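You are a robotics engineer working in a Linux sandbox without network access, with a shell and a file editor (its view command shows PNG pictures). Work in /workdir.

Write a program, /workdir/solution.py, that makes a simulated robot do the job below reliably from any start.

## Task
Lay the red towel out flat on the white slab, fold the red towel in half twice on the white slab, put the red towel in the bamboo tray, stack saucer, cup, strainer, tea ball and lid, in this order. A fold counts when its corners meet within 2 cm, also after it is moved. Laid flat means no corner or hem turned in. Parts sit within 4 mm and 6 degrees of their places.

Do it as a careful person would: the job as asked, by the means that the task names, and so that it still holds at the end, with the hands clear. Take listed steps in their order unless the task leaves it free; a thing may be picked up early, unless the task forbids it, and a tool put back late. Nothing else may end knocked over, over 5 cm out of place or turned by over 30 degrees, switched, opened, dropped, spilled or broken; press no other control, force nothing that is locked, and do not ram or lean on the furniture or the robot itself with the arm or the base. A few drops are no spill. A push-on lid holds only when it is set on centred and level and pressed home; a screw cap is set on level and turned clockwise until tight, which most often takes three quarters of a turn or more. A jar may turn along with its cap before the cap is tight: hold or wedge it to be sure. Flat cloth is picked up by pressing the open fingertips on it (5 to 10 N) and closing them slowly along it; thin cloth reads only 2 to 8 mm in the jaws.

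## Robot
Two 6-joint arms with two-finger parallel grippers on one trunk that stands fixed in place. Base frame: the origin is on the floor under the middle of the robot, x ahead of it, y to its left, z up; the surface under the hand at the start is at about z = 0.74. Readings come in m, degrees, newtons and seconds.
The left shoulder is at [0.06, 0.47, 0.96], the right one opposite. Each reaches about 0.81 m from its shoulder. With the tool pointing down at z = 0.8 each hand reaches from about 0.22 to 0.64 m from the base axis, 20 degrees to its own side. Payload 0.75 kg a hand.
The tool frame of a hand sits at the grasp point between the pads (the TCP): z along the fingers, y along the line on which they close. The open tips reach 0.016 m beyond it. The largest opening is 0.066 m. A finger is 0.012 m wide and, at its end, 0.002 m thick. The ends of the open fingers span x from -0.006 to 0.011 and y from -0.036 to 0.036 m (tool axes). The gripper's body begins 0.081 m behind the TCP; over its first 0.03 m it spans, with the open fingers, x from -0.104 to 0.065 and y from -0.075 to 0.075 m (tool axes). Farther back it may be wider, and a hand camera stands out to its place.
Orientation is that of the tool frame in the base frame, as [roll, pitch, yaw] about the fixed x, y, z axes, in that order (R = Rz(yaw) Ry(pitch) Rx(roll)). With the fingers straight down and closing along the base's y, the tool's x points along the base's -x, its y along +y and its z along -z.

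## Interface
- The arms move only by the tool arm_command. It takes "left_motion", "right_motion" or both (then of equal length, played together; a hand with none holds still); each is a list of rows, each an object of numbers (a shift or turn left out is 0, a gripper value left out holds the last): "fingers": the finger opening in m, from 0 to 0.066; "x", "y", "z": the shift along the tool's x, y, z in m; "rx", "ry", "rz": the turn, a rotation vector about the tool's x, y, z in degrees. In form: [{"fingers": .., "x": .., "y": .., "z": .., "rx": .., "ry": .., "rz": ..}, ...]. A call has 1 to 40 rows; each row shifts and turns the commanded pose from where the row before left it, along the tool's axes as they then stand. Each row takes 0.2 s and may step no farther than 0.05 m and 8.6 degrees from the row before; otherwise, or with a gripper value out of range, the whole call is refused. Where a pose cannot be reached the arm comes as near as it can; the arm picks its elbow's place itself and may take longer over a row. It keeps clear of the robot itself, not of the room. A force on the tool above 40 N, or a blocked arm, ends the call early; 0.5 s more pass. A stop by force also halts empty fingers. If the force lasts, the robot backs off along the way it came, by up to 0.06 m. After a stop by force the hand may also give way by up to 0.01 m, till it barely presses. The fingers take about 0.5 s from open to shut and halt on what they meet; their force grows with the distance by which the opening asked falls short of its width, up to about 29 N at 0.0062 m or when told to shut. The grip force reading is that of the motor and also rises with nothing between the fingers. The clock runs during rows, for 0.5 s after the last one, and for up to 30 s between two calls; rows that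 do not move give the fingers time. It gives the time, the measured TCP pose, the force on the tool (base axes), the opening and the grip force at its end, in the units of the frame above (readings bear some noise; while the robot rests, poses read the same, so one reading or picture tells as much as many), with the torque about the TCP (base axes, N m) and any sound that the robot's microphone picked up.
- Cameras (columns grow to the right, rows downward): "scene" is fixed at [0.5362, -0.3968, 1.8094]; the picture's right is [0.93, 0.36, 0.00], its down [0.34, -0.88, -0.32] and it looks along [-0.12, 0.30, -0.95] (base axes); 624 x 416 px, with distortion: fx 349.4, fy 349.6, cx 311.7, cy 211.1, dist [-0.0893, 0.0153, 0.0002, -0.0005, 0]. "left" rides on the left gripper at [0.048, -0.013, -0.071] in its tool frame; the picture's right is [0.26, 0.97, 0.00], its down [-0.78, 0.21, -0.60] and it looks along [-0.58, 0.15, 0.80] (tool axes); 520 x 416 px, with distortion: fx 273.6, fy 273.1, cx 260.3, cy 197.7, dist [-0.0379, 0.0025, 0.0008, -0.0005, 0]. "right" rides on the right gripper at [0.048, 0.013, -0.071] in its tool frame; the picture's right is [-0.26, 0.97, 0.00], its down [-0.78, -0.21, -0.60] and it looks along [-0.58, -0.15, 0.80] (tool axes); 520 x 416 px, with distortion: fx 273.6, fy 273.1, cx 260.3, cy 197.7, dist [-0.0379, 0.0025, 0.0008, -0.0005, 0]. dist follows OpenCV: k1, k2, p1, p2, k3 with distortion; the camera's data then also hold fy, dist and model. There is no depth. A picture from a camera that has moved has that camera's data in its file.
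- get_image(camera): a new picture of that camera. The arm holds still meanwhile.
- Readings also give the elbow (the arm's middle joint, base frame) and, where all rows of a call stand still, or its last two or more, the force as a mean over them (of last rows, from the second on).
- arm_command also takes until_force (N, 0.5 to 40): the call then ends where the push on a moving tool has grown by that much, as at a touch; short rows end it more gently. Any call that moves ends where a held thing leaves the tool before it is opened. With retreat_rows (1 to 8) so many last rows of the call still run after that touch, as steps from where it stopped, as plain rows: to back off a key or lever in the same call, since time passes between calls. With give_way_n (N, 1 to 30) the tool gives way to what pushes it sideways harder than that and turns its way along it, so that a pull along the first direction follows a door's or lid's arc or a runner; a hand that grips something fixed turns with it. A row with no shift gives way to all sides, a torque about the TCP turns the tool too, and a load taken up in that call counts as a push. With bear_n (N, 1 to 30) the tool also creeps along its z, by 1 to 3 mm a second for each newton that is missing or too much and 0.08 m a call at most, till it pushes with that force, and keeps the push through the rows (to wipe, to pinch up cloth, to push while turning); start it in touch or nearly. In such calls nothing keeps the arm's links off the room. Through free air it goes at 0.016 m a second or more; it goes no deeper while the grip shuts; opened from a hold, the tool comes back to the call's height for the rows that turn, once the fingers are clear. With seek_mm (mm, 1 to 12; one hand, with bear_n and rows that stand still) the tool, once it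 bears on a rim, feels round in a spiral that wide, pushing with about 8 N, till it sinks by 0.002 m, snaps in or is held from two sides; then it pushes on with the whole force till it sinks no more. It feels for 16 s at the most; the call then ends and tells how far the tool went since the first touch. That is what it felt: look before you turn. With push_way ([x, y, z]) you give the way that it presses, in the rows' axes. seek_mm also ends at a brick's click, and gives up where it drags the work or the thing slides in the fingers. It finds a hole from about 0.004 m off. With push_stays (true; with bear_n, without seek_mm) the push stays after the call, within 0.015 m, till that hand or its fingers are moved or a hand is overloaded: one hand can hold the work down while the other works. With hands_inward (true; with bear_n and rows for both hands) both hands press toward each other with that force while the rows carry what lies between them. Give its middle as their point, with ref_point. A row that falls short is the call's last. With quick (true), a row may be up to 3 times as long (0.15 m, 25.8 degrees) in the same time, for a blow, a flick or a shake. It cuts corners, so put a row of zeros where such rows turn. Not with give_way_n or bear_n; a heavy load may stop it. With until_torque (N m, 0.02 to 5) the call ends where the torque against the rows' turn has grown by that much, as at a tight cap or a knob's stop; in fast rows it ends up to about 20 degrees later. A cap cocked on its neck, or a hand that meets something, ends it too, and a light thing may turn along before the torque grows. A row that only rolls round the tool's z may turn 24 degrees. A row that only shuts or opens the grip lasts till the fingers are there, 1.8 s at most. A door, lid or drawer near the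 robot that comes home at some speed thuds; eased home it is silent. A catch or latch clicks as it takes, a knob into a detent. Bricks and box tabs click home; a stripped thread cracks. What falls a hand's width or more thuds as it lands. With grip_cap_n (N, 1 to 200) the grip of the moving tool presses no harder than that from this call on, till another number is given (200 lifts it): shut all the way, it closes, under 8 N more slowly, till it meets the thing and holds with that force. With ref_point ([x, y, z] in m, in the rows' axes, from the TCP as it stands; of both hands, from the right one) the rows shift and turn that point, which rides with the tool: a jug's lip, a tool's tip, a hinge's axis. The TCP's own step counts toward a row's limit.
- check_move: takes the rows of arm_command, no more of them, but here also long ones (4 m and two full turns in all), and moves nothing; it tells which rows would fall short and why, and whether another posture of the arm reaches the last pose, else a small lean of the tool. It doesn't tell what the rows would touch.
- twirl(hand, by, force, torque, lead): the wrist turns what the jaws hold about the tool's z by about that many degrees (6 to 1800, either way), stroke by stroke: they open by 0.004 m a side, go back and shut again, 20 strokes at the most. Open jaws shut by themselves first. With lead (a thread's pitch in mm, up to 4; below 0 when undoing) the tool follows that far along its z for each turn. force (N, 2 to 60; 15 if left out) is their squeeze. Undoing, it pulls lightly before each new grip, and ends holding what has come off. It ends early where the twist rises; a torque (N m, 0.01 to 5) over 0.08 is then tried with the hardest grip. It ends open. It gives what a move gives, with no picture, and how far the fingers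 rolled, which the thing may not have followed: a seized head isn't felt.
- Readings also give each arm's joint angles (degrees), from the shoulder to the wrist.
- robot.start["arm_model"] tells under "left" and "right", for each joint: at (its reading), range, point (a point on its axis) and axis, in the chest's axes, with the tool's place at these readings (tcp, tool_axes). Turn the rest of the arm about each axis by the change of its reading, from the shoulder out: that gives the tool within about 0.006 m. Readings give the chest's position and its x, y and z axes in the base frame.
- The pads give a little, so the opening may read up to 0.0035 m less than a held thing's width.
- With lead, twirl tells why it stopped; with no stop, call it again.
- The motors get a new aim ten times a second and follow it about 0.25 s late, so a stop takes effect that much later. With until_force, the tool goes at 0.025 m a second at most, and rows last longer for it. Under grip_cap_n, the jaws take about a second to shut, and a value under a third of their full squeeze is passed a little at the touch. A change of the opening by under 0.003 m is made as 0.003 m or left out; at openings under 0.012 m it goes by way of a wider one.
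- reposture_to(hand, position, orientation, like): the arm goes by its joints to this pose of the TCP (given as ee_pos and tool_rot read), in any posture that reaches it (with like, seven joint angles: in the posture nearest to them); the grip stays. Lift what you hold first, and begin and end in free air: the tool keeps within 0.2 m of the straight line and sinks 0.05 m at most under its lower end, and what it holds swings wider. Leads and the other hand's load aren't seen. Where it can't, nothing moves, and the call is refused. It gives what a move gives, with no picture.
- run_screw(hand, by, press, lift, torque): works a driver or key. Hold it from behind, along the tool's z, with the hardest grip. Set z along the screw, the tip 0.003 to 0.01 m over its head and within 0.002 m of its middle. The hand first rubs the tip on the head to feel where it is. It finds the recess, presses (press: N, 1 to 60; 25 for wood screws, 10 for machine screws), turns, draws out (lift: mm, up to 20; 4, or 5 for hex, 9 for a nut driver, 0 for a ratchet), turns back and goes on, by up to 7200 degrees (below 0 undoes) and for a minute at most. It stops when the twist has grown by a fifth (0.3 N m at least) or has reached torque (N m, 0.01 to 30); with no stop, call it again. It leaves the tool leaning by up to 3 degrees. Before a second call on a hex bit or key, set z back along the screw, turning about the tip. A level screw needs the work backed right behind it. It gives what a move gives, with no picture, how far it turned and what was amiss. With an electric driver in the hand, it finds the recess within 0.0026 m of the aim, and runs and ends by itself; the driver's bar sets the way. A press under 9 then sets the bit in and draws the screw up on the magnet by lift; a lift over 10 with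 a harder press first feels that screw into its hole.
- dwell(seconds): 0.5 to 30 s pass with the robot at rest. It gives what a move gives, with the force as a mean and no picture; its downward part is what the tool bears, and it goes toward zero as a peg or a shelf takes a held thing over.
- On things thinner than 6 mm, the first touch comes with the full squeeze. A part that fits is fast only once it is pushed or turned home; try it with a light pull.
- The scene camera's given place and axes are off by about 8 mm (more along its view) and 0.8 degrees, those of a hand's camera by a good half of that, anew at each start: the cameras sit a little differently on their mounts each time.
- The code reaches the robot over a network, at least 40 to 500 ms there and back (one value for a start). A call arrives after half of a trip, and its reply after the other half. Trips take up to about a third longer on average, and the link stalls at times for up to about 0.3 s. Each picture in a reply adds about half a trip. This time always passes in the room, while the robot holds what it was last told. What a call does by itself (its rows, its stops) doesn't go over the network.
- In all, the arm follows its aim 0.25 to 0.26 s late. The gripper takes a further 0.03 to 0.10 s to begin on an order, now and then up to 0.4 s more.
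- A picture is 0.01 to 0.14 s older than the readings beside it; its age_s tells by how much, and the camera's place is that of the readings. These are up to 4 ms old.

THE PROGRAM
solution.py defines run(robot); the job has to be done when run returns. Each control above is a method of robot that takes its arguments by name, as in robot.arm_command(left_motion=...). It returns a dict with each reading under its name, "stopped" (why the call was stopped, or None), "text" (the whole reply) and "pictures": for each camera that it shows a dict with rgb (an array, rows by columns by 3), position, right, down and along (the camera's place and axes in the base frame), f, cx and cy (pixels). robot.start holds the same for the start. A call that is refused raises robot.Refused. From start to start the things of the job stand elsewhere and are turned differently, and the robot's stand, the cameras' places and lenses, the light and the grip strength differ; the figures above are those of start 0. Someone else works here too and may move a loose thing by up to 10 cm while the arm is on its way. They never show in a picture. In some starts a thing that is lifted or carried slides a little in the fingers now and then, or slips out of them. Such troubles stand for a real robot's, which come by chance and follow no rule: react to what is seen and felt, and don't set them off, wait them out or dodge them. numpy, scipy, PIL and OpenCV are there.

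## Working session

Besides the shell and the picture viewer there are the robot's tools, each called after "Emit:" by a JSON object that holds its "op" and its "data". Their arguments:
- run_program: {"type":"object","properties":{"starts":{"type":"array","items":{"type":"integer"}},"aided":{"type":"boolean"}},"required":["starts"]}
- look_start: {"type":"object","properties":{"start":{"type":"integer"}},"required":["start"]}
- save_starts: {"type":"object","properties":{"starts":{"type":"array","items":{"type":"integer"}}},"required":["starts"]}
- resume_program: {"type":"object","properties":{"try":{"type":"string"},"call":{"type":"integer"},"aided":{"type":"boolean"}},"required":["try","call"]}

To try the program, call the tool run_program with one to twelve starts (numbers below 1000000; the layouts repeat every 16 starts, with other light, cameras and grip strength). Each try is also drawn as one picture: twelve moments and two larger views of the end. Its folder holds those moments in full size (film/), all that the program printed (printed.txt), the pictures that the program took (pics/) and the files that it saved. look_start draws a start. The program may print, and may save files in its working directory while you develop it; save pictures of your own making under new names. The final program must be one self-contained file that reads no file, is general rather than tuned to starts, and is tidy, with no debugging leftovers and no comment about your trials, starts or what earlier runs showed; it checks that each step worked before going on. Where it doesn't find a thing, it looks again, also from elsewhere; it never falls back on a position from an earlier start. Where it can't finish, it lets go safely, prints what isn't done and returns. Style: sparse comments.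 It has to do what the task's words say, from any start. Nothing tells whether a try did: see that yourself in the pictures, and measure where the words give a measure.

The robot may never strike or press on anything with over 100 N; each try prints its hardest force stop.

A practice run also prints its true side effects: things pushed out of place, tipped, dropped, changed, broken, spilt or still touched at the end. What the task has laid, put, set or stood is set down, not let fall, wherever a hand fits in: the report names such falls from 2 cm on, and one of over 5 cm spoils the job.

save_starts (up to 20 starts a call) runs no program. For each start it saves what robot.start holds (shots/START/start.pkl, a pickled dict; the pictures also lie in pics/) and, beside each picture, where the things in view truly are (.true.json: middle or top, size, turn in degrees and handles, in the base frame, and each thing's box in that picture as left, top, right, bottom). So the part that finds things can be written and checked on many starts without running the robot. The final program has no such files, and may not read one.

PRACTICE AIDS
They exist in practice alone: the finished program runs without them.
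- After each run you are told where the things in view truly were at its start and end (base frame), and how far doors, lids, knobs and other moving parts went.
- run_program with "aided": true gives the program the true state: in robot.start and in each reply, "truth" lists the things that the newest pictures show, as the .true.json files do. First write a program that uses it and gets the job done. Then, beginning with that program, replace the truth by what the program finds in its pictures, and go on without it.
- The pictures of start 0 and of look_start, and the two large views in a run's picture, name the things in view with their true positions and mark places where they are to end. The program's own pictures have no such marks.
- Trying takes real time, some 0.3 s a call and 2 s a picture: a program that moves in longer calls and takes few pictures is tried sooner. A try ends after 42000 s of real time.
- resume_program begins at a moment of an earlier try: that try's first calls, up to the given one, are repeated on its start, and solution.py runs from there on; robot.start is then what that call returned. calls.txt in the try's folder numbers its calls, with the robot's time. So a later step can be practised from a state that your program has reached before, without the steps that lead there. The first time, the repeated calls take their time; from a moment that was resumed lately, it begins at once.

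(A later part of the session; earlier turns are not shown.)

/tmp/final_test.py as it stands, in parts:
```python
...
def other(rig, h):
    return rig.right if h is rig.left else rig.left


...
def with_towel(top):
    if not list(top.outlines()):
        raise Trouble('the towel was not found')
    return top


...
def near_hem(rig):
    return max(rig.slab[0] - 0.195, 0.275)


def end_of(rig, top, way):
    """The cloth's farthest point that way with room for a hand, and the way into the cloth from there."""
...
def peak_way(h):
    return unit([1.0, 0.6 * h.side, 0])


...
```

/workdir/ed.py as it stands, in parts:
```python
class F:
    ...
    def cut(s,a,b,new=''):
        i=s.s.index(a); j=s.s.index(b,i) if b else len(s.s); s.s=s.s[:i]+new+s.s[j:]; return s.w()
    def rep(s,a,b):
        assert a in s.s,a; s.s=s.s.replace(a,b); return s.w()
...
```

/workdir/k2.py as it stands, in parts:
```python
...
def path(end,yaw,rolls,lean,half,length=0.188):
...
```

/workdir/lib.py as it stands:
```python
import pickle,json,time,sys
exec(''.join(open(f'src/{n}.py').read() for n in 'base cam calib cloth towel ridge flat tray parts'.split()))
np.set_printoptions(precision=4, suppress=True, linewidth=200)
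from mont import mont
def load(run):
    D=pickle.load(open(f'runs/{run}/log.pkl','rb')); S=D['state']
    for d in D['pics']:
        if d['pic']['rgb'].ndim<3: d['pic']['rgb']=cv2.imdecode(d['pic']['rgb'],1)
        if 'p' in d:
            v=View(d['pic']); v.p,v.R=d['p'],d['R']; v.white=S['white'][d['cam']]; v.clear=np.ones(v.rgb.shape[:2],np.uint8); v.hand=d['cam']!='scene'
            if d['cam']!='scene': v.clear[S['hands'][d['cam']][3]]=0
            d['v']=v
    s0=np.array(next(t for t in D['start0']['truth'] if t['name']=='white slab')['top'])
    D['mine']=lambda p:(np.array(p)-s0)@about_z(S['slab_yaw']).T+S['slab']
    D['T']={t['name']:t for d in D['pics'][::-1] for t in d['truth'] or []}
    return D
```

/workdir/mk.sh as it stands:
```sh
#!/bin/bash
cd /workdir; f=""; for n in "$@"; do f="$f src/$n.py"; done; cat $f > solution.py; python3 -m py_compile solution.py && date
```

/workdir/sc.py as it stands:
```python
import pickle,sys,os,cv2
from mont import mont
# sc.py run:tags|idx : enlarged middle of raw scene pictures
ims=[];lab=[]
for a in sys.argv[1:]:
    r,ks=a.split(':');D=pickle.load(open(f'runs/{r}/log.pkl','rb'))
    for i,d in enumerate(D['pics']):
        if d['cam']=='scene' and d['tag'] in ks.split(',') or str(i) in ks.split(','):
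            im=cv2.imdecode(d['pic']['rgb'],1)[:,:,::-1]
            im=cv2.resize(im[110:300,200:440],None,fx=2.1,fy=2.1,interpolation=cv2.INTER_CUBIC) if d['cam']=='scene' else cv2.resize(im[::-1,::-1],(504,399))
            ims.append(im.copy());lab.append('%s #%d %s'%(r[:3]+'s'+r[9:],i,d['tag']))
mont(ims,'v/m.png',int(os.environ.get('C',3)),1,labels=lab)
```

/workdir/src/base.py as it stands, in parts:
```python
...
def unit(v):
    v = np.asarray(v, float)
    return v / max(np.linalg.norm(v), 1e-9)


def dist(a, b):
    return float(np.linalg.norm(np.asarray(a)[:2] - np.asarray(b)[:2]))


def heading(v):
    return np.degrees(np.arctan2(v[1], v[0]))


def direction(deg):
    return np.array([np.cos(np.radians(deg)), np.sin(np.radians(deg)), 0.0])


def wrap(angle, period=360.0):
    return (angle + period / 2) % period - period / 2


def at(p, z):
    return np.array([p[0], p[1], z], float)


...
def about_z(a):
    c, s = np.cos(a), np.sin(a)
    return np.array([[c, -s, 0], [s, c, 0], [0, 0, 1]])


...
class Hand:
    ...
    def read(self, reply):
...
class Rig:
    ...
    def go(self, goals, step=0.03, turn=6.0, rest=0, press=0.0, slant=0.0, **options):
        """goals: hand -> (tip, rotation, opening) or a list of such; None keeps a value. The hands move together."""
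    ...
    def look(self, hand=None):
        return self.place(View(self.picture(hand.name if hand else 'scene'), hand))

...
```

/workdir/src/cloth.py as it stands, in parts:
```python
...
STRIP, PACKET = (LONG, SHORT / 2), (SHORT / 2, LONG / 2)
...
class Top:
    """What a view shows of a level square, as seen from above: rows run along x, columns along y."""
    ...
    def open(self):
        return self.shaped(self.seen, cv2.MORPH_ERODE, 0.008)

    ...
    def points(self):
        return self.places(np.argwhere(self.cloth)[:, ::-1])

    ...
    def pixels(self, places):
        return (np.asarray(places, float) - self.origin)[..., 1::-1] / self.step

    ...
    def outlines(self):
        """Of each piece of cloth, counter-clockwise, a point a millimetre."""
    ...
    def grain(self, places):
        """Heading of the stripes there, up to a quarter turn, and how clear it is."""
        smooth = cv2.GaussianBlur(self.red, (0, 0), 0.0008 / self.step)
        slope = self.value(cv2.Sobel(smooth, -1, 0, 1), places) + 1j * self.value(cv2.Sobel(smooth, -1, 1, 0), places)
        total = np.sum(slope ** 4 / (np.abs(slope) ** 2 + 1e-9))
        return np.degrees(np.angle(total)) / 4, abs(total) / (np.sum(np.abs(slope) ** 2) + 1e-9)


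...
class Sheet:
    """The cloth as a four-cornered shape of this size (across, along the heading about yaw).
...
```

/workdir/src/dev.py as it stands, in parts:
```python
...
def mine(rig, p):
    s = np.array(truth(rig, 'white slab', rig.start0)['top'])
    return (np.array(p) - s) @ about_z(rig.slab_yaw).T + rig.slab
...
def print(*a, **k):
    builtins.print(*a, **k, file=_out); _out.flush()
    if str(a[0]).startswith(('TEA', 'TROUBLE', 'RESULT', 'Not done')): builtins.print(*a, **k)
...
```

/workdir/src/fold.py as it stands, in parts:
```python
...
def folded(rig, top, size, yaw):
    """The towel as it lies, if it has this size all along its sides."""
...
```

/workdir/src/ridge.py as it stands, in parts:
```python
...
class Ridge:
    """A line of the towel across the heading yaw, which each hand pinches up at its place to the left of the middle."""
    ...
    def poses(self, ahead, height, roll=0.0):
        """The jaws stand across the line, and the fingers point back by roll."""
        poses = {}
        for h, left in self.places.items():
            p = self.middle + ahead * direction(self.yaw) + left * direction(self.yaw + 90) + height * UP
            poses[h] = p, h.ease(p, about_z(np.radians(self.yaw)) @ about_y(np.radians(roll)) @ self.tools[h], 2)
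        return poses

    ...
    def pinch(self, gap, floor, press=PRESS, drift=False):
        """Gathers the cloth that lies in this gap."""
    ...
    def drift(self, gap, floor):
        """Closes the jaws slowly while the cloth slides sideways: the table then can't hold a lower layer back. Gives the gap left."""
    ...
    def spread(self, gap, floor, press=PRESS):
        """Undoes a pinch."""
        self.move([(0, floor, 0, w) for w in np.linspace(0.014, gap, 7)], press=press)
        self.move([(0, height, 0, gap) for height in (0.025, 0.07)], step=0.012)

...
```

View /workdir/v/m.png

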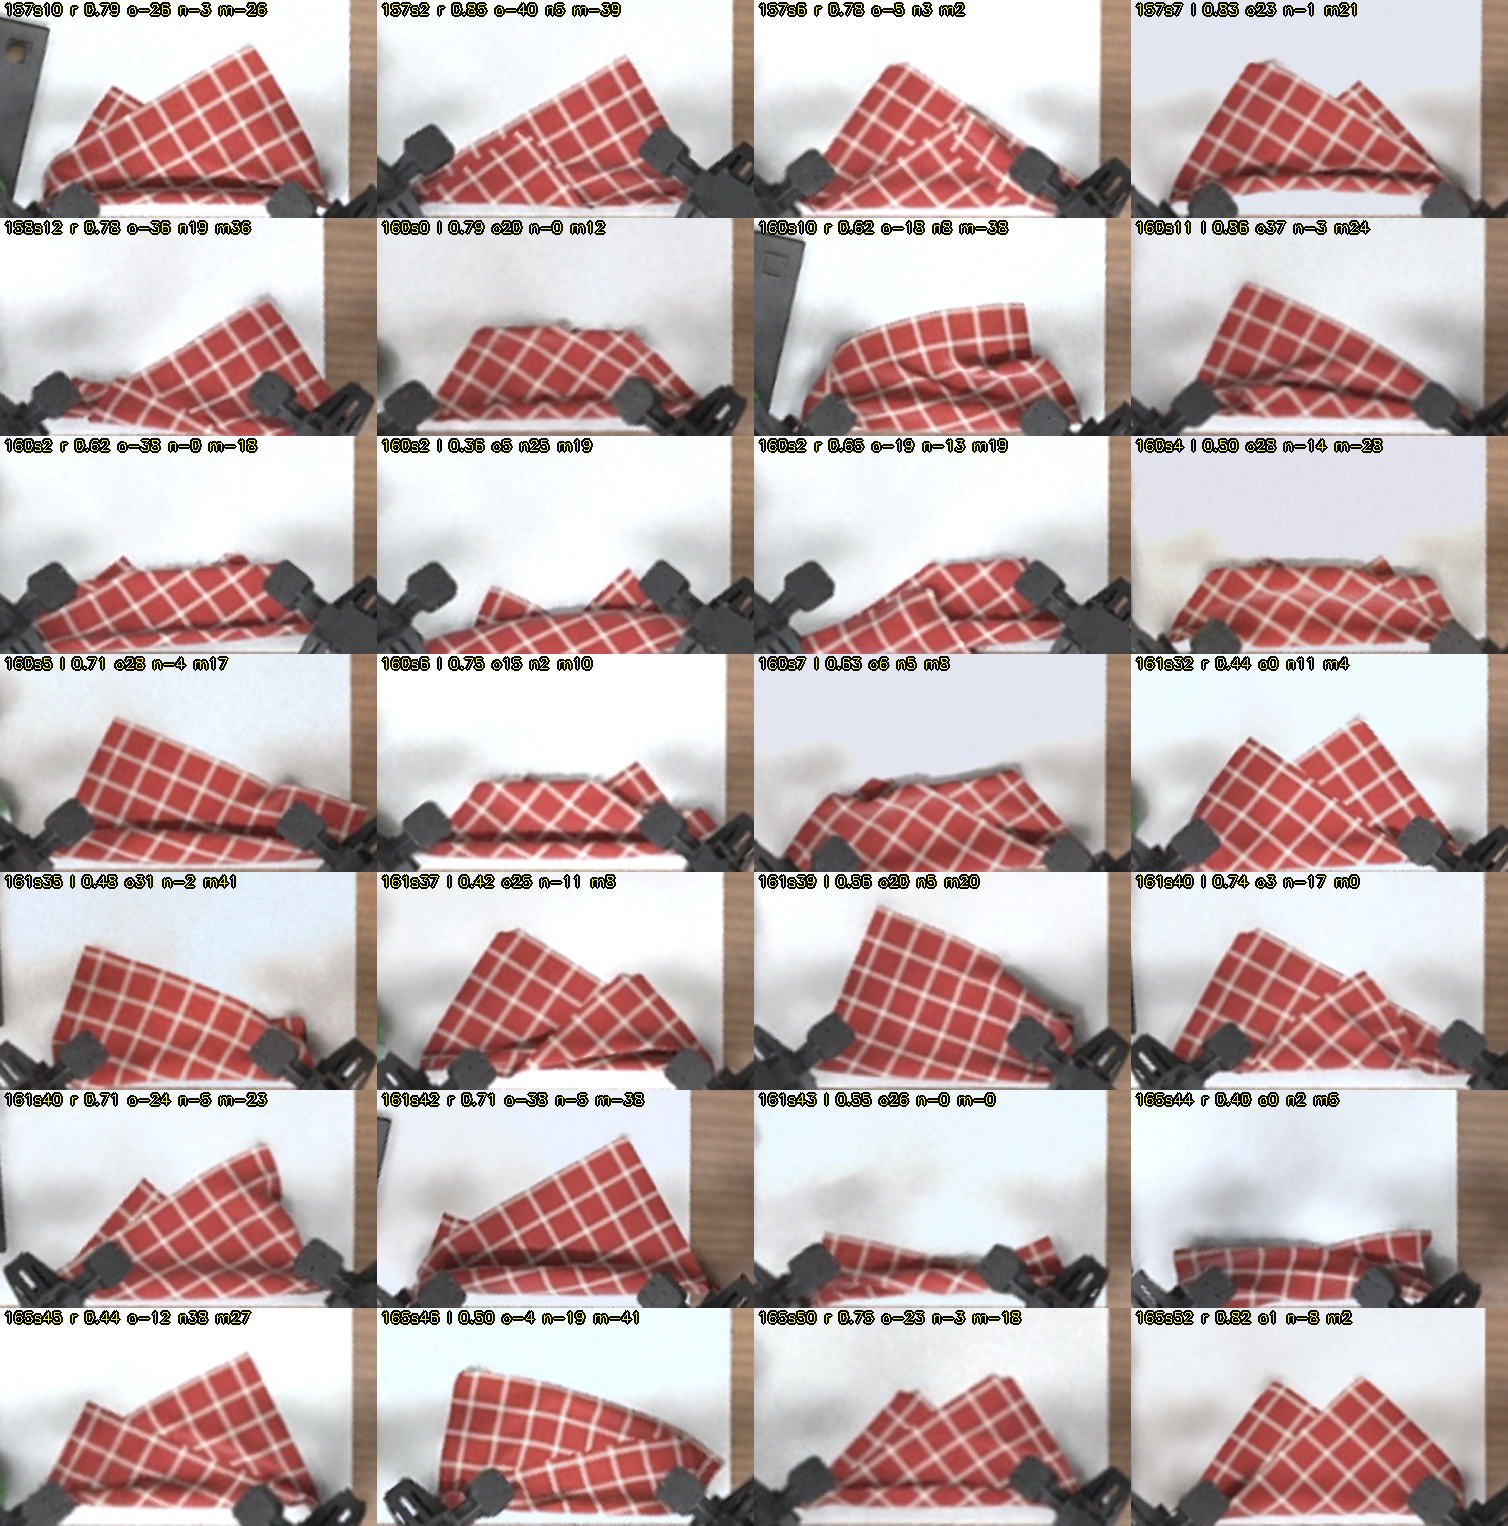

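```bash
cd /workdir; cat > q4.py <<'E'
exec(open('lib.py').read())
O=pickle.load(open('peaks.pkl','rb'))
for o in O:
    top=Top.__new__(Top); top.__dict__.update(o['top'])
    tips={1:o['tips']['left'],-1:o['tips']['right']}
    middle=at((tips[1]+tips[-1])/2,top.origin[2]); P=top.points
    peaks={s:P[np.argmax(P@unit([1,0.6*s,0]))] for s in tips}
    g=top.grain(middle + np.mgrid[0.05:0.125:0.002, -0.045:0.045:0.002, 0:1].reshape(3, -1).T)[0]
    old={s:abs(wrap(g-heading(peaks[s]-tips[-s]),90)) for s in tips}
    P=P[P[:,0]>middle[0]+0.035]
    on={s:s*np.cross(peaks[s]-tips[-s],P-peaks[s])[:,2]>0 for s in tips}
    own={s:P[on[s]&~on[-s]] for s in tips}
    G=top.grain(P[on[1]&on[-1]])[0]
    n=min(map(len,own.values()))
    if n<250: continue
    new={s:abs(wrap(G-top.grain(own[s])[0],90)) for s in tips}
    a,b=old[-1]-old[1],new[-1]-new[1]
    if (b>0)!=(o['who']=='left') or o['share']<0.6: print(o['run'],o['i'],o['who'],o['share'],n,round(a),round(b))
E
python3 q4.py
```

```text
157_start2 62 right 0.848 319 -40 3
157_start6 24 right 0.777 801 -5 5
160_start10 34 right 0.616 1167 -18 4
160_start11 27 left 0.856 575 37 -6
160_start2 27 right 0.617 904 -38 5
160_start2 44 left 0.358 362 5 25
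160_start4 52 left 0.502 1325 28 2
160_start5 28 left 0.715 554 28 -2
161_start32 25 right 0.438 2056 0 6
161_start35 105 left 0.484 497 31 3
161_start37 23 left 0.42 1676 25 -3
161_start39 68 left 0.555 1848 20 11
161_start40 22 left 0.742 1186 3 -17
161_start43 83 left 0.55 583 26 39
165_start44 130 right 0.401 423 0 -1
165_start45 32 right 0.442 2051 -12 38
165_start46 150 left 0.504 1291 -4 4
166_start57 22 right 0.449 2030 -3 15
166_start66 75 right 0.402 1277 -32 34
172_start70 23 right 0.782 435 -26 22
172_start73 24 right 0.454 1399 -5 12
172_start75 23 right 0.827 847 -41 31
172_start78 22 left 0.816 1041 -11 0
173_start84 23 right 0.455 2015 -6 5
173_start88 111 left 0.405 2638 2 -10
174_start92 114 left 0.298 410 30 -6
174_start97 35 left 0.663 1388 30 -2
174_start98 23 right 0.542 1823 -6 13
174_start98 40 right 0.449 1740 -15 30
174_start98 79 left 0.392 617 44 -31
```

```bash
cd /workdir; cat d3.py; T=spun,laid,steered,FOLD2 python3 d3.py 174 175 176| cut -c1-200 | head -120
```

```text
import sys,glob,re,numpy as np
rows={}
for pat in sys.argv[1:]:
  for f in sorted(glob.glob(f'runs/{pat}_start*/mine.txt')):
    ev=[]
    for l in open(f):
        m=re.match(r'(\w+) t=\d+ pairs.* all (\d+) (\[\[.*?\]\])(.*)',l)
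        if m: ev.append((m[1],int(m[2]),np.array(eval(m[3])),m[4]))
    idx=[i for i,e in enumerate(ev) if e[0]=='spun']+[len(ev)]
    for a,b in zip(idx,idx[1:]):
        E=ev[a:b]; E=E[:next((i for i,e in enumerate(E) if e[0]=='flat'),len(E))]
        if not any(e[0].startswith('laid') for e in E): continue
        c=E[0][2]; front=[i for i in range(4) if c[i,0]>0]
        fl=[e for e in ev[:a] if e[0]=='flat']
        if fl: top=[i for i in range(4) if fl[-1][2][i,0]<0]
        else: top=[0,1] if c[0,2]+c[1,2]>c[2,2]+c[3,2] else [2,3]
        o=[next(i for i in range(4) if (i in top)==t and (i in front)==fr) for t,fr in ((1,1),(0,1),(0,0),(1,0))]
        n=0
        for e in E:
            tag=e[0]
            if tag=='FOLD': n+=1; tag+=str(n)
            p=e[2][o]
            rows.setdefault(tag,[]).append((f[5:8]+'s'+f[14:-9],p,e[1],e[3]))
import os
for tag,R in rows.items():
    if os.environ.get('T') and tag not in os.environ['T'].split(','): continue
    P=np.array([r[1] for r in R],float)
    print('==',tag,'x',P[:,:,0].mean(0).round(),'y',P[:,:,1].mean(0).round(),'z',P[:,:,2].mean(0).round(),'all',[r[2] for r in R])
    if os.environ.get('T'):
        for r in R: print('  ',r[0],' '.join(''.join('%5d'%v for v in r[1][:,k])+' |' for k in range(3)),r[2],r[3][:90])
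== spun x [ 195.  194. -199. -195.] y [62. 63. 69. 69.] z [6. 2. 3. 7.] all [396, 397, 398, 395, 396, 396, 395, 397, 391, 395, 393, 393, 401, 396, 396, 398, 397, 394, 396, 396, 394, 393, 396, 393, 396
   174s100   197  196 -200 -193 |    66   68   62   65 |     4    1    1   10 | 396 
   174s100   198  192 -199 -195 |    67   63   67   63 |     3    2    1    4 | 397 
   174s101   197  199 -199 -193 |    67   66   67   64 |     5    3    1    3 | 398 
   174s101   195  198 -196 -196 |    65   65   66   66 |    14    1    5    7 | 395 
   174s101   198  195 -199 -196 |    65   67   67   64 |    12    1    1    3 | 396 
   174s102   195  196 -200 -197 |    63   66   67   67 |     3    1    1    5 | 396 
   174s103   196  199 -195 -196 |    63   66   70   67 |     3    1    1    5 | 395 
   174s103   197  195 -199 -188 |    65   64   67   66 |    11    8    5   12 | 397 
   174s103   195  196 -195 -193 |    66   66   66   68 |     4    2    2    6 | 391 
   174s92   196  197 -198 -197 |    66   65   68   66 |     3    1    3    6 | 395 
   174s92   192  196 -197 -197 |    62   60   70   68 |     2    1    1    9 | 393 
   174s93   195  198 -195 -193 |    63   61   70   66 |     7    6    1    9 | 393 
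   174s94   200  195 -201 -196 |    62   68   67   67 |     8    1    1    3 | 401 
   174s94   196  201 -195 -192 |    65   64   70   67 |     2    1    4    4 | 396 
   174s94   199  195 -196 -191 |    63   66   64   65 |     9    1   12   17 | 396 
   174s96   198  196 -199 -192 |    64   69   62   69 |     5    1    1    1 | 398 
   174s96   201  195 -196 -191 |    66   65   63   64 |     7    4   10    9 | 397 
   174s96   197  194 -197 -194 |    65   70   65   67 |     6    1    1    1 | 394 
   174s97   197  196 -199 -196 |    60   64   65   67 |    12    1    1    8 | 396 
   174s97   198  192 -198 -194 |    67   62   66   65 |     4    1    3   14 | 396 
   174s98   151  150 -218 -218 |     6    4  143  136 |    11    1    3    6 | 394 
   174s99   195  196 -197 -194 |    66   67   64   65 |     7    6    9   11 | 393 
   174s99   198  197 -198 -196 |    66   66   66   65 |     6    4    1    8 | 396 
   175s93   195  194 -198 -193 |    63   68   64   66 |     4    1    5   11 | 393 
   176s100   196  196 -200 -193 |    66   68   62   65 |     4    1    1   10 | 396 
== laid x [-165. -185. -197. -175.] y [67. 16. 18. 73.] z [1. 4. 6. 9.] all [132, 13, 50, 38, 125, 13, 102, 106, 16, 14, 22, 48, 20, 31, 22, 157, 127, 19, 225, 152, 293, 119, 17, 32, 21]
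   174s100  -168 -212 -219 -171 |    76  -39  -46   70 |     1    1    1    8 | 132  hands [-8, -55, 18] [-5, 46, 15] 0.0026 0.002
   174s100  -169 -176 -179 -175 |    69   61   72   71 |     1    2    3   10 | 13  hands [-5, -57, 18] [-2, 45, 18] 0.0036 0.0036
   174s101  -165 -179 -193 -164 |    71   67   39   79 |     1    1    1    3 | 50  hands [-5, -56, 20] [-1, 47, 19] 0.0034 0.0024
   174s101  -153 -179 -182 -169 |    40   52   51   73 |     1    1   12    8 | 38  hands [1, -56, 21] [-7, 48, 20] 0.0032 0.0046
   174s101  -167 -211 -217 -181 |    70  -48   -3   64 |     1    7    5    1 | 125  hands [-7, -58, 15] [-1, 44, 20] 0.0039 0.0024
   174s102  -166 -176 -178 -175 |    68   69   71   70 |     1    3    4    9 | 13  hands [-8, -54, 19] [-4, 48, 19] 0.003 0.0026
   174s103  -162 -212 -215 -182 |    70  -11  -18   69 |     1    3    1    1 | 102  hands [-4, -58, 18] [-2, 46, 19] 0.0023 0.0021
   174s103  -171 -183 -212 -176 |    63  -43  -25   60 |     1    1    6   10 | 106  hands [-5, -55, 17] [0, 45, 17] 0.0029 0.0023
   174s103  -161 -173 -175 -173 |    79   75   73   75 |     2    1    6   12 | 16  hands [-9, -55, 16] [-3, 47, 18] 0.0032 0.0032
   174s92  -165 -173 -177 -167 |    76   72   74   82 |     1    3    6   10 | 14  hands [-9, -54, 18] [-4, 46, 17] 0.0027 0.0027
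   174s92  -161 -170 -181 -169 |    79   77   69   85 |     2    3    1   10 | 22  hands [-7, -51, 20] [0, 49, 18] 0.0027 0.0032
   174s93  -145 -184 -184 -170 |    95   67   70   78 |     1    1    2   11 | 48  hands [-7, -52, 16] [-4, 47, 17] 0.0025 0.0027
   174s94  -166 -183 -185 -175 |    68   59   69   74 |     1    4    4    6 | 20  hands [-4, -55, 16] [-4, 47, 18] 0.0026 0.0033
   174s94  -181 -188 -194 -181 |    57   58   30   58 |     1    3   11    4 | 31  hands [-2, -51, 18] [-2, 48, 16] 0.0037 0.0022
   174s94  -173 -181 -181 -171 |    66   66   69   70 |     1    8   17   22 | 22  hands [-6, -52, 17] [-7, 48, 18] 0.0033 0.0033
   174s96  -176 -196 -227 -180 |    67   10  -81   69 |     3   17    1    4 | 157  hands [-6, -50, 18] [-9, 53, 17] 0.0019 0.0023
   174s96  -163 -214 -215 -171 |    78  -34  -37   68 |     1    1   14    9 | 127  hands [-5, -55, 19] [-1, 44, 20] 0.0029 0.0022
   174s96  -176 -189 -193 -188 |    72   68   64   65 |     1    7    7    8 | 19  hands [-11, -51, 15] [-9, 49, 17] 0.0041 0.0029
   174s97  -168 -208 -210 -180 |    78 -144 -104   79 |     1    3    1    5 | 225  hands [-6, -52, 19] [0, 47, 10] 0.0021 0.0024
   174s97  -177 -184 -212 -178 |    58  -39  -85   62 |     1   11    1   18 | 152  hands [-1, -52, 20] [-1, 47, 16] 0.0024 0.0024
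   174s98  -115 -143 -214 -196 |     4 -170  -69  119 |     1    4   11    2 | 293  hands [-4, -55, 19] [2, 46, 12] 0.0019 0.0022
   174s99  -172 -169 -220 -174 |    60  -52  -31   67 |     1    1    9   10 | 119  hands [-8, -55, 19] [-1, 48, 16] 0.0031 0.0022
   174s99  -171 -180 -184 -178 |    67   62   59   64 |     1    2    7   12 | 17  hands [-5, -54, 17] [-5, 47, 17] 0.0038 0.0038
   175s93  -169 -180 -184 -160 |    67   65   70   90 |     1    1    8    8 | 32  hands [-6, -55, 18] [-8, 47, 19] 0.0031 0.0032
   176s100  -169 -181 -186 -171 |    66   57   59   70 |     1    3    4   14 | 21  hands [-4, -54, 13] [-5, 45, 16] 0.004 0.003
== steered x [-159. -180. -194. -170.] y [62. 12. 14. 71.] z [2. 4. 5. 8.] all [134, 14, 72, 45, 126, 19, 101, 107, 18, 19, 27, 48, 20, 35, 21, 157, 129, 19, 227, 152, 324, 117, 19, 30, 20]
   174s100  -158 -206 -213 -163 |    74  -41  -49   65 |     1    1    1    8 | 134  hands [-2, -55, 12] [1, 44, 11] 0.0024 0.002
   174s100  -163 -169 -177 -172 |    60   52   63   61 |     1    3    1    7 | 14  hands [-4, -55, 11] [1, 40, 12] 0.0036 0.0036
   174s101  -161 -175 -190 -150 |    68   64   36   96 |     3    3    1    1 | 72  hands [-9, -50, 13] [3, 46, 12] 0.0033 0.0024
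   174s101  -141 -168 -174 -160 |    40   55   54   81 |     1    1   11    3 | 45  hands [-3, -54, 11] [1, 42, 12] 0.0032 0.0044
   174s101  -162 -203 -211 -178 |    65  -55  -11   55 |     1    7    4    1 | 126  hands [-2, -55, 10] [-1, 46, 13] 0.0036 0.0023
   174s102  -155 -166 -174 -173 |    61   62   63   63 |     1    2    1    8 | 19  hands [-5, -53, 9] [1, 39, 10] 0.003 0.0026
   174s103  -158 -208 -212 -176 |    69  -11  -17   71 |     1    3    1    1 | 101  hands [-3, -54, 11] [2, 46, 12] 0.0023 0.0021
   174s103  -169 -184 -213 -173 |    66  -39  -22   66 |     1    1    6    9 | 107  hands [-10, -51, 10] [-1, 46, 13] 0.0027 0.0021
   174s103  -164 -175 -180 -178 |    57   52   49   51 |     2    1    5   10 | 18  hands [-6, -56, 8] [-3, 40, 14] 0.0027 0.0034
   174s92  -163 -172 -181 -172 |    61   58   57   65 |     1    3    6   10 | 19  hands [-6, -56, 8] [-1, 40, 12] 0.0025 0.0025
   174s92  -156 -165 -181 -169 |    68   65   57   73 |     2    3    1   10 | 27  hands [-6, -51, 9] [0, 43, 13] 0.0027 0.0031
   174s93  -140 -180 -181 -168 |    94   69   71   79 |     1    1    2   12 | 48  hands [-3, -55, 10] [-2, 43, 14] 0.0027 0.0027
   174s94  -165 -182 -183 -174 |    62   53   63   68 |     1    5    5    7 | 20  hands [-3, -56, 11] [-2, 43, 13] 0.0026 0.0031
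   174s94  -179 -186 -193 -176 |    58   59   31   61 |     1    3   11    3 | 35  hands [-1, -56, 11] [0, 44, 12] 0.0035 0.0022
   174s94  -167 -178 -178 -168 |    52   49   52   53 |     1    7   18   22 | 21  hands [-2, -58, 11] [-2, 37, 11] 0.0031 0.0033
   174s96  -168 -188 -219 -172 |    62    2  -87   59 |     2   20    1    3 | 157  hands [0, -54, 11] [1, 45, 12] 0.0019 0.0023
   174s96  -155 -206 -206 -171 |    72  -42  -45   61 |     1    1   14    9 | 129  hands [-5, -49, 9] [3, 47, 11] 0.0029 0.0023
   174s96  -169 -182 -185 -181 |    65   62   57   59 |     1    7    7    8 | 19  hands [-5, -55, 9] [1, 42, 11] 0.0036 0.0024
   174s97  -159 -220 -211 -168 |    91 -127  -88   91 |     1    2    2    6 | 227  hands [-9, -52, 7] [1, 50, 13] 0.0018 0.0024
   174s97  -171 -177 -204 -173 |    58  -39  -85   62 |     1   10    1   15 | 152  hands [-8, -50, 10] [4, 51, 13] 0.0024 0.0024
   174s98  -113 -145 -239 -176 |     6 -164  -44  159 |    11    6    1    1 | 324  hands [-2, -55, 10] [1, 47, 14] 0.0019 0.0022
   174s99  -168 -161 -211 -172 |    47  -64  -48   52 |     1    1    9   11 | 117  hands [-1, -57, 12] [1, 45, 12] 0.003 0.0022
   174s99  -161 -171 -179 -174 |    69   65   62   65 |     1    2    5   11 | 19  hands [-10, -51, 9] [1, 43, 11] 0.0037 0.0036
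   175s93  -159 -170 -180 -158 |    59   58   59   80 |     1    1    7    6 | 30  hands [-3, -55, 10] [-1, 40, 12] 0.0029 0.0031
   176s100  -152 -165 -171 -159 |    69   61   63   72 |     1    2    4   13 | 20  hands [-3, -57, 12] [0, 40, 12] 0.0036 0.0022
== FOLD2 x [ -91.  -97. -100.  -94.] y [68. 63. 64. 67.] z [ 8. 10. 13. 19.] all [14, 11, 12, 15, 22, 37, 22, 12, 12]
   174s100   -96  -95  -98  -94 |    64   59   70   66 |    13   14   23   24 | 14 
   174s102   -96  -98  -99  -98 |    62   65   70   70 |     7    9    9   15 | 11 
   174s103   -86  -94  -94  -91 |    73   71   69   70 |     7    8   13   18 | 12 
   174s92   -94  -98  -99  -89 |    65   64   66   73 |     7    9   12   16 | 15 
   174s92   -83  -89 -103  -95 |    67   65   57   69 |     8    9    7   17 | 22 
   174s93   -78 -104 -104  -95 |    74   48   51   56 |     7    7    9   19 | 37 
   174s94   -96 -103 -101  -94 |    66   64   65   64 |     7   16   24   29 | 22 
   174s96   -93 -100 -101  -95 |    71   70   65   66 |     7   13   13   14 | 12 
   174s99   -93  -96 -101  -96 |    68   65   64   65 |     7    8   11   18 | 12 
```

```bash
cd /workdir; cat p5.py; cat > q5.py <<'E'
exec(open('lib.py').read())
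import glob,re,builtins
P=builtins.print
out=[]
for f in sorted(glob.glob('runs/1[67]*/mine.txt')):
    txt=open(f).read()
    r=f.split('/')[1]
    if r<'165' or '[second_fold' not in txt: continue
    D=load(r); S=D['state']
    for i,d in enumerate(D['pics']):
        if d['tag']=='second_fold' and d['cam']=='scene' or d['tag']=='stow' and d['cam']=='right':
            t=next((t for t in d['truth'] if t['name']=='red towel'),None)
            if not t: continue
            c=D['mine'](t['own_corners'])
            top=Top(d['v'],at(D['mine'](t['centre']),S['table']+(0.005 if d['cam']=='scene' else 0.012)),0.18,0.002 if d['cam']=='scene' else 0.001)
            out.append(dict(run=r,i=i,tag=d['tag'],top=dict(top.__dict__),c=c,all=max(np.linalg.norm(a-b) for a in c for b in c)))
pickle.dump(out,open('packets.pkl','wb')); P(len(out))
E
python3 q5.py; cat > q6.py <<'E'
exec(open('lib.py').read())
import builtins; P=builtins.print; print=lambda *a,**k:None
O=pickle.load(open('packets.pkl','rb'))
ims=[];lab=[]
for o in sorted(O,key=lambda o:(o['tag'],o['all'])):
    if o['all']>0.06: continue
    top=Top.__new__(Top); top.__dict__.update(o['top'])
    s=Sheet(top,PACKET,-105.0); line=max(top.outlines(),key=len)
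    along,across=(line@about_z(np.radians(s.yaw))).T[:2]
    ex=[[np.ptp(a[np.abs(b-spot)<0.008])-length for spot in np.linspace(b.max()-0.022,b.min()+0.022,n)] for a,b,length,n in ((along,across,PACKET[1],5),(across,along,PACKET[0],8))]
    ok=np.all((s.excess>[[-0.01], [-0.005]])&(s.excess<[[0.0115], [0.0135]]))
    P(o['run'][:3]+'s'+o['run'][9:].ljust(3),o['tag'][:4],'%2.0f'%(o['all']*1000),'%2.0f'%(1000*max(dist(a,b) for a in o['c'] for b in o['c'])),'T' if ok else 'F',*[''.join('%3.0f'%(v*1000) for v in e)+' |' for e in ex])
E
python3 q6.py
```

```text
import sys,glob,re,numpy as np
for pat in sys.argv[1:]:
  for f in sorted(glob.glob(f'runs/{pat}_start*/mine.txt')):
    L=open(f).read().split('\n'); pl=None
    for i,l in enumerate(L):
        if l.startswith('pinched'): last=l.split()[-2:]
        if l.startswith('spun'):
            j=next((k for k in range(i,len(L)) if L[k].startswith('pinched')),None)
            if not j: continue
            g=lambda l:np.array(eval(re.search(r'(\[\[.*?\]\])',l)[1]))
            fl=[x for x in L[:i] if x.startswith('flat t')][-1]; top=[k for k in range(4) if g(fl)[k,0]<0]; c=g(l); p=g(L[j])
            o=[next(k for k in range(4) if (k in top)==t and (c[k,0]>0)==fr) for t,fr in ((1,1),(0,1),(1,0),(0,0))]
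            d=(abs(c[:,0])-abs(p[:,0]))[o]
            dn=[re.search(r'\[(.*?)\]',x)[1].split() for x in L[i:j] if x.startswith('   down')]
            dr=[x for x in L[i:j] if 'drifted' in x][0]; dr=re.findall(r'\(([\d.]+), np.float64\(([-\d.]+)\), array\(\[(.*?)\]',dr)
            res=next((x for x in L[j:] if x.startswith(('laid','flat t'))),'')
            print(f[5:8],f[14:16],'pleat',[int(float(v)*1e4) for v in last],'dx %2d %2d'%(c[o[0],0]-c[o[1],0],c[o[2],0]-c[o[3],0]),'gathered F %2d %2d R %2d %2d'%tuple(d),'x',[round(float(v[0])) for v in dn],'drift',[(round(float(a)*1e3),round(float(b)),round(float(v.split(',')[0])),round(float(v.split(',')[1]))) for a,b,v in dr],'gap',[int(float(v)*1e4) for v in L[j].split()[-2:]],res.split('all')[1].split()[0] if res.startswith('laid') else '-')
77
171s65  seco 13 13 T   3  3  3  1 -0 |   6  8  8  8  9  7  7  7 |
173s80  seco 13 11 T   1  3  5  6  6 |  -1  2  4  5  5  6  6  4 |
174s100 seco 14 14 T   5  6  6  5  4 |   7  9  9 10 10 10  9  7 |
172s76  seco 14 12 T   4  5  7  1 -1 |   3  2  4  4  6  6  7  6 |
172s69  seco 15 15 T   8  8  8  5 -0 |  -0  4  6  6  7  8  8  6 |
173s88  seco 15 14 T  11 12 10  7  3 |   2  4  4  5  9  9  9  9 |
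170s65  seco 16 16 T   4  4  4  3  4 |   2  5  7  8  9  7  9  7 |
173s82  seco 16 16 T   7  6  9  9  7 |   5  5  7  6  6  5  5  5 |
173s85  seco 16 16 T   7  7  7  4  0 |   7  6  7  6  6  6  6  6 |
173s87  seco 17 16 T   1  3  2  1  2 |   5  5  7  5  5  6  7  7 |
172s75  seco 17 16 T   3  4  6  3  3 |  -1  1  3  3  1 -1  2  3 |
174s96  seco 19 18 T  10 10  8  6  5 |  -1 -2  2  0  3  4  4  5 |
173s83  seco 19 19 T   7  8  9  7  5 |   4  6  7  7  8  8  8  6 |
174s94  seco 20 19 F  10 11 14 12  9 |  -2  1  4  5  8  9  8 10 |
172s78  seco 20 20 T   8  6  7  5  2 |   5  4  6  6  6  5  7  8 |
169s65  seco 20 20 T   5  4  4  4  3 |   3  5  6  7  8  7  7  7 |
174s92  seco 20 20 T   9  7  6  2  3 |  -2  1  5  3  6  6  7  6 |
174s99  seco 20 20 T   6  5  3  1 -1 |   4  5  6  5  6  7  7  5 |
172s68  seco 20 17 T   6  5  7  4  3 |   4  7  8  8  7  9 10 10 |
174s103 seco 21 20 T   5  4  3  1 -1 |   4  4  6  6  7  6  9  6 |
176s100 seco 21 21 T   8  8  5  3  3 |   0  3  7 10 10 10 12  9 |
174s94  seco 21 11 T   7 10 11  9  8 |   1  4  5  6  6  6  8  6 |
166s62  seco 21 21 F  19 18 14 11  7 |   1  0  4  6  7  7  9  3 |
174s102 seco 21 21 T   4  2  0 -0 -7 |   4  6  7  7  7  6  6  5 |
172s72  seco 23 23 T   6  6  4  3 -3 |   9  9 12 11 12 13 13 12 |
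172s79  seco 24 24 T   6  7  4  2  1 |   1  2  4  1  3  4  3  3 |
173s86  seco 28 28 F  13 12  8  5 -0 |   4  8 12 14 16 16 17 20 |
174s92  seco 29 29 T   6  8  6  4 -0 |   5  5  6  6  6  5  5  6 |
175s93  seco 30 30 F   8 12  8  3 -0 |  21  8 12 15 16 18 20 22 |
172s74  seco 30 30 F   9 11 10  7  6 |  -4 -2  3  6  7 11 11 14 |
174s94  seco 35 34 F  14 20 17 13  9 |   5  8  9  6  5 11 10 15 |
172s67  seco 36 35 F   7  8  3  1 -8 |   6 12 15 19 21 23 24 27 |
172s77  seco 36 36 T   4  5  2 -1 -2 |   6  8  8 10 11 10 11 10 |
174s101 seco 46 46 F   6  7  3  1 -2 |  11 12 17 19 19 23 25 25 |
174s93  seco 48 48 T   0  3  4  2  0 |  -1 -0  6  6 12 14 17 -2 |
173s91  seco 49 49 F   5 23 18 13  5 |   2  7 11 16 20 24 26 26 |
173s81  seco 52 52 F  -8 17 14 10  6 |   9 15 18 24 27 32 35 15 |
166s65  seco 59 59 F   7 31 28 15  9 |  -0  3  5  7 10 19 21 11 |
171s65  stow  5  2 T   6  5  7  6  6 |  12 10  9  8  9  7  8  7 |
173s85  stow  6  5 T   6  5  6 -0  3 |   3  4  6  5  5  5  4  3 |
173s87  stow  7  6 T   6  6  5  1  0 |   5  6  5  5  4  4  4  5 |
173s80  stow  8  4 T   5  6  6  6  0 |   6  8  7  5  5  6  7  6 |
172s75  stow  8  4 T   6  7  8  7  7 |  10  5  5  4  6  5  6  6 |
173s83  stow 10  6 T   3  6  6  5 -0 |   7  6  5  5  7  7  7  6 |
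172s69  stow 11 11 T   8  8  6  6 -1 |   5  6  5  4  5  5  5  4 |
174s102 stow 11  8 T   4  4  4  4  3 |   7  6  7  6  9  8  9  9 |
174s99  stow 12  9 T   9  9  6  0 -2 |   5  4  6  5  6  6  7  6 |
170s65  stow 12 11 F -30-33-38-42-47 |  11  9 10  8  9 10 10 10 |
174s103 stow 12  9 T   6  6  5  3  3 |   3  2  4  4  5  5  6  4 |
174s96  stow 12 11 T  10  9  7  5  5 |  -1 -0  1  1  1  3  3  4 |
172s76  stow 13  9 T   4  4  4  3  1 |   4  5  5  6  7  9  9 10 |
173s82  stow 14  9 T   6  7  7  6  5 |   5  5  5  4  4  4  4  4 |
174s100 stow 14 11 F   4  6  5  1 -5 |  10  8  7  7  8  9 11 15 |
174s92  stow 15 13 F   2  3  3 -2-11 |  -2  5  5  7  7 11 11 12 |
172s78  stow 16  5 T   8  8  7  3 -6 |   6  5  4  4  4  5  5  6 |
172s79  stow 16 16 T   9  7  3  4  4 |  -2 -0  3  2  3  4  4  3 |
172s68  stow 19 11 T   8  8  7  4 -6 |   6  5  8  6  7  7  7 11 |
172s77  stow 20 17 F   6  6  6  2 -5 |   4  8  8  9 10 10 14 17 |
172s72  stow 20 19 F   3  7  8  7  7 |   7 10  9  9 13 14 18 20 |
174s94  stow 22  9 F   9  8 -0-10-18 |   2  3  5  5  5  6  7  8 |
172s74  stow 22 22 F  13 11  9  7 15 |  -3 -0  1  1  2  4  2  2 |
174s92  stow 22 22 T  11 12  9  7 -1 |   5  8  8  6  5  5  5  5 |
166s62  stow 23 15 F -17-23-22-22-34 |  -1  0  3  3  4  5  6  7 |
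174s93  stow 37 37 T  11 10  8  7  6 |   8  5  4  2  4  3  6  3 |
```

```bash
cd /workdir; cat ed.py; cat > /tmp/p.py <<'E'
import sys; sys.path.insert(0,'/workdir')
from ed import F
F('towel').rep('''    return with_towel(Top(rig.look(), rig.slab + [0, -0.1, height], 0.56, 0.002))''','''    top = Top(rig.look(), rig.slab + [0, -0.1, height], 0.56, 0.002)
    top.seen[int(top.pixels(rig.slab + [0.31, 0, 0])[1]):] = False      # beyond the table
    return with_towel(top)''')
F('flat').rep('if count else 0.3','if count else 0.0')
F('flat').rep('''    grain = top.grain(middle + np.mgrid[0.05:0.125:0.002, -0.045:0.045:0.002, 0:1].reshape(3, -1).T)[0]
    peaks = {h: end_of(rig, top, peak_way(h))[0] for h in rig.hands}
    h = min(peaks, key=lambda h: abs(wrap(grain - heading(peaks[h] - other(rig, h).tip), 90)))
''','''    peaks = {h: end_of(rig, top, peak_way(h))[0] for h in rig.hands}
    hems = {h: peaks[h] - other(rig, h).tip for h in rig.hands}
    cloth = top.points[top.points[:, 0] > middle[0] + 0.035]
    left, right = (h.side * np.cross(hems[h], cloth - peaks[h])[:, 2] > 0 for h in rig.hands)
    if min(np.sum(left & ~right), np.sum(right & ~left)) * top.step ** 2 > 0.0048:
        overlap, stripes = cloth[left & right], [top.grain(cloth[flap])[0] for flap in (left & ~right, right & ~left)]
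    else:
        overlap, stripes = middle + np.mgrid[0.05:0.125:0.002, -0.045:0.045:0.002, 0:1].reshape(3, -1).T, [*map(heading, hems.values())]
    h = rig.hands[np.argmin(np.abs(wrap(top.grain(overlap)[0] - np.array(stripes), 90)))]
''')
F('ridge').cut('    def drift(self, gap, floor):','    def spread(self','''    def drift(self, gap, floor):
        """Closes the jaws slowly while the cloth slides sideways: the table then can't hold a lower layer back. Gives the gap left."""
        aside, gaps = direction(self.yaw - 90), np.linspace(gap, 0.014, 4)
        for wide, narrow, lead in zip(gaps, gaps[1:], (3, 2, 2)):
            goals, start = {h: [] for h in self.places}, self.middle
            for row, way in enumerate(np.r_[0, np.linspace(0, 0.025, lead + 4)]):
                self.middle = start + way * aside
                for h, pose in self.poses(0, floor).items():
                    goals[h].append((*pose, wide if row < lead else narrow))
            self.rig.go(goals, press=8, slant=0.2 * aside, grip_cap_n=7)
            if narrow < 0.02: print('   drifted', [(h.gap, h.force[2], ((h.tip - self.poses(0, floor)[h][0]) @ about_z(np.radians(self.yaw)) * 1000).round(1)) for h in self.places]) #D
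            else: self.rig.look(self.rig.right, 'seg') #D
        return max(h.gap for h in self.places)

''')
F('fold').rep('''Ridge(rig, strip.middle, strip.yaw - 90,''','''Ridge(rig, strip.middle + 0.0025 * direction(strip.yaw + 90), strip.yaw - 90,''')
F('fold').rep('ridge.pinch(0.045, 0.005, drift=True)','ridge.pinch(0.054, 0.005, drift=True)')
F('fold').rep('ridge.spread(0.045, 0.005)','ridge.spread(0.054, 0.005)')
E
python3 /tmp/p.py; sed -n 48,72p src/ridge.py
cat > q7.py <<'E'
exec(open('lib.py').read())
import glob,re,builtins
P=builtins.print; print=lambda *a,**k:None
for f in sorted(glob.glob('runs/17[234]*/mine.txt')):
    r=f.split('/')[1]
    D=load(r); S=D['state']
    for i,d in enumerate(D['pics']):
        if d['tag']=='first_fold' and d['cam']=='scene':
            t=next((t for t in d['truth'] if t['name']=='red towel'),None)
            c=D['mine'](t['own_corners'])
            top=Top(d['v'],at(D['mine'](t['centre']),S['table']+0.005),0.28,0.002)
            s=Sheet(top,STRIP,0.0); line=max(top.outlines(),key=len)
            along,across=(line@about_z(np.radians(s.yaw))).T[:2]
            ex=np.array([[np.ptp(a[np.abs(b-spot)<0.008])-length for spot in np.linspace(b.max()-0.022,b.min()+0.022,7)] for a,b,length in ((along,across,STRIP[1]),(across,along,STRIP[0]))])
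            ok=[np.all((e>[[-0.0045], [-0.001]])&(e<[[0.0105], [0.014]])) for e in (s.excess,ex)]
            if not all(ok): P(r,ok,round(1000*dist(c[0],c[1])),round(1000*dist(c[2],c[3])),*[''.join('%3.0f'%(v*1000) for v in e)+' |' for e in ex])
E
python3 q7.py
```

```text
class F:
    def __init__(s,n): s.n=n if '.' in n else f'/workdir/src/{n}.py'; s.s=open(s.n).read()
    def cut(s,a,b,new=''):
        i=s.s.index(a); j=s.s.index(b,i) if b else len(s.s); s.s=s.s[:i]+new+s.s[j:]; return s.w()
    def rep(s,a,b):
        assert a in s.s,a; s.s=s.s.replace(a,b); return s.w()
    def w(s): open(s.n,'w').write(s.s); return s
        self.move([(0, floor, 0, w) for w in (gap, *np.arange(gap, 0.016, -0.0053), 0.014)], press=press)
        for h in hands * drift: self.rig.look(h, 'half shut') #D
        self.move([(0, floor, 0, 0)] * 2, press=min(press, 2), grip_cap_n=200)
        print('   shut', [(h.gap, h.grip) for h in hands]) #D
        squeeze(self.rig, hands)
        self.show('pinched', []); print('   grip', [h.grip for h in hands]) #D

    def drift(self, gap, floor):
        """Closes the jaws slowly while the cloth slides sideways: the table then can't hold a lower layer back. Gives the gap left."""
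        aside, gaps = direction(self.yaw - 90), np.linspace(gap, 0.014, 4)
        for wide, narrow, lead in zip(gaps, gaps[1:], (3, 2, 2)):
            goals, start = {h: [] for h in self.places}, self.middle
            for row, way in enumerate(np.r_[0, np.linspace(0, 0.025, lead + 4)]):
                self.middle = start + way * aside
                for h, pose in self.poses(0, floor).items():
                    goals[h].append((*pose, wide if row < lead else narrow))
            self.rig.go(goals, press=8, slant=0.2 * aside, grip_cap_n=7)
            if narrow < 0.02: print('   drifted', [(h.gap, h.force[2], ((h.tip - self.poses(0, floor)[h][0]) @ about_z(np.radians(self.yaw)) * 1000).round(1)) for h in self.places]) #D
            else: self.rig.look(self.rig.right, 'seg') #D
        return max(h.gap for h in self.places)

    def spread(self, gap, floor, press=PRESS):
        """Undoes a pinch."""
        self.move([(0, floor, 0, w) for w in np.linspace(0.014, gap, 7)], press=press)
        self.move([(0, height, 0, gap) for height in (0.025, 0.07)], step=0.012)
174_start94 [np.False_, np.False_] 391 391   1  1  1 -1 -1  1  1 |  14 12  8 10 10  8  9 |
```

```bash
cd /workdir; python3 sc.py 175_start93:pinched,raised,hang 176_start100:pinched,raised,hang; grep -h "down" runs/175_start93/mine.txt runs/176_start100/mine.txt
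```

```text
   down left [-0.4  0.9  3.8] tilt 33
   down right [-3.3 -0.5  5.3] tilt 31
   down left [-0.8  3.7  7.4] tilt 33
   down right [-0.8 -0.9  5.2] tilt 32
```

View /workdir/v/m.png

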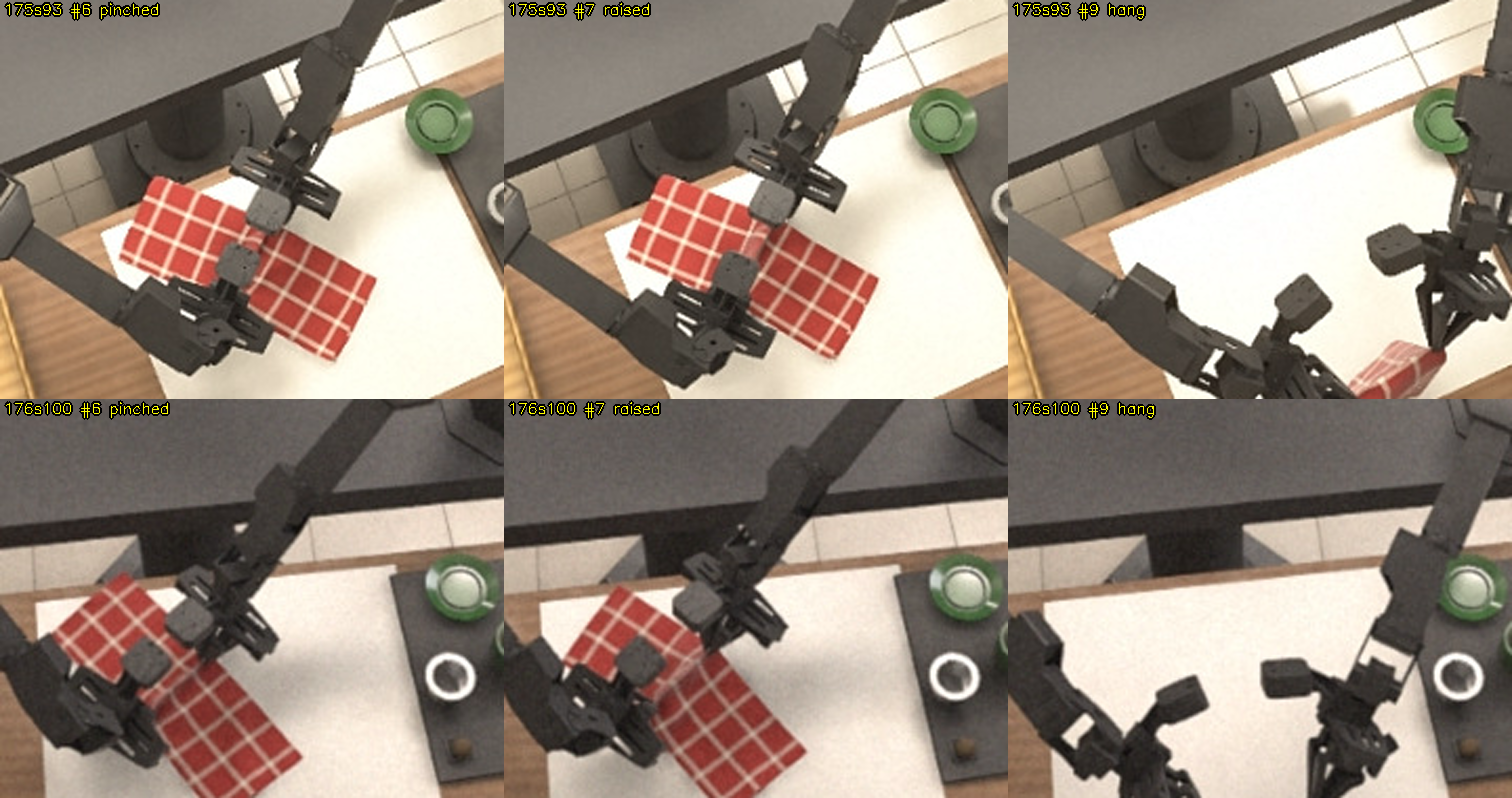

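```bash
cd /workdir; cat > /tmp/p.py <<'E'
import sys; sys.path.insert(0,'/workdir')
from ed import F
F('fold').rep('near_hem(rig) + 0.165, -0.097','near_hem(rig) + 0.183, -0.097')
F('cloth').rep('b.min() + 0.022, 4)','b.min() + 0.022, 7)')
F('fold').rep('def folded(rig, top, size, yaw):','def folded(rig, top, size, yaw, leeway=0.0):')
F('fold').rep('    good = np.all((sheet.excess + rig.leeway > least) & (sheet.excess - rig.leeway < most))','    good = np.all(np.maximum(least - sheet.excess, sheet.excess - most) < leeway + rig.leeway)')
F('fold').rep('0.2, 0.001)), PACKET, yaw)','0.2, 0.001)), PACKET, yaw, 0.0025)')
F('e62').rep('1800, 2100, 2000','750, 1250, 0')
E
python3 /tmp/p.py; ./mk.sh base cam calib cloth dev towel ridge flat tray fold parts tea main e62
```

```text
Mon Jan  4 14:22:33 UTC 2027
```

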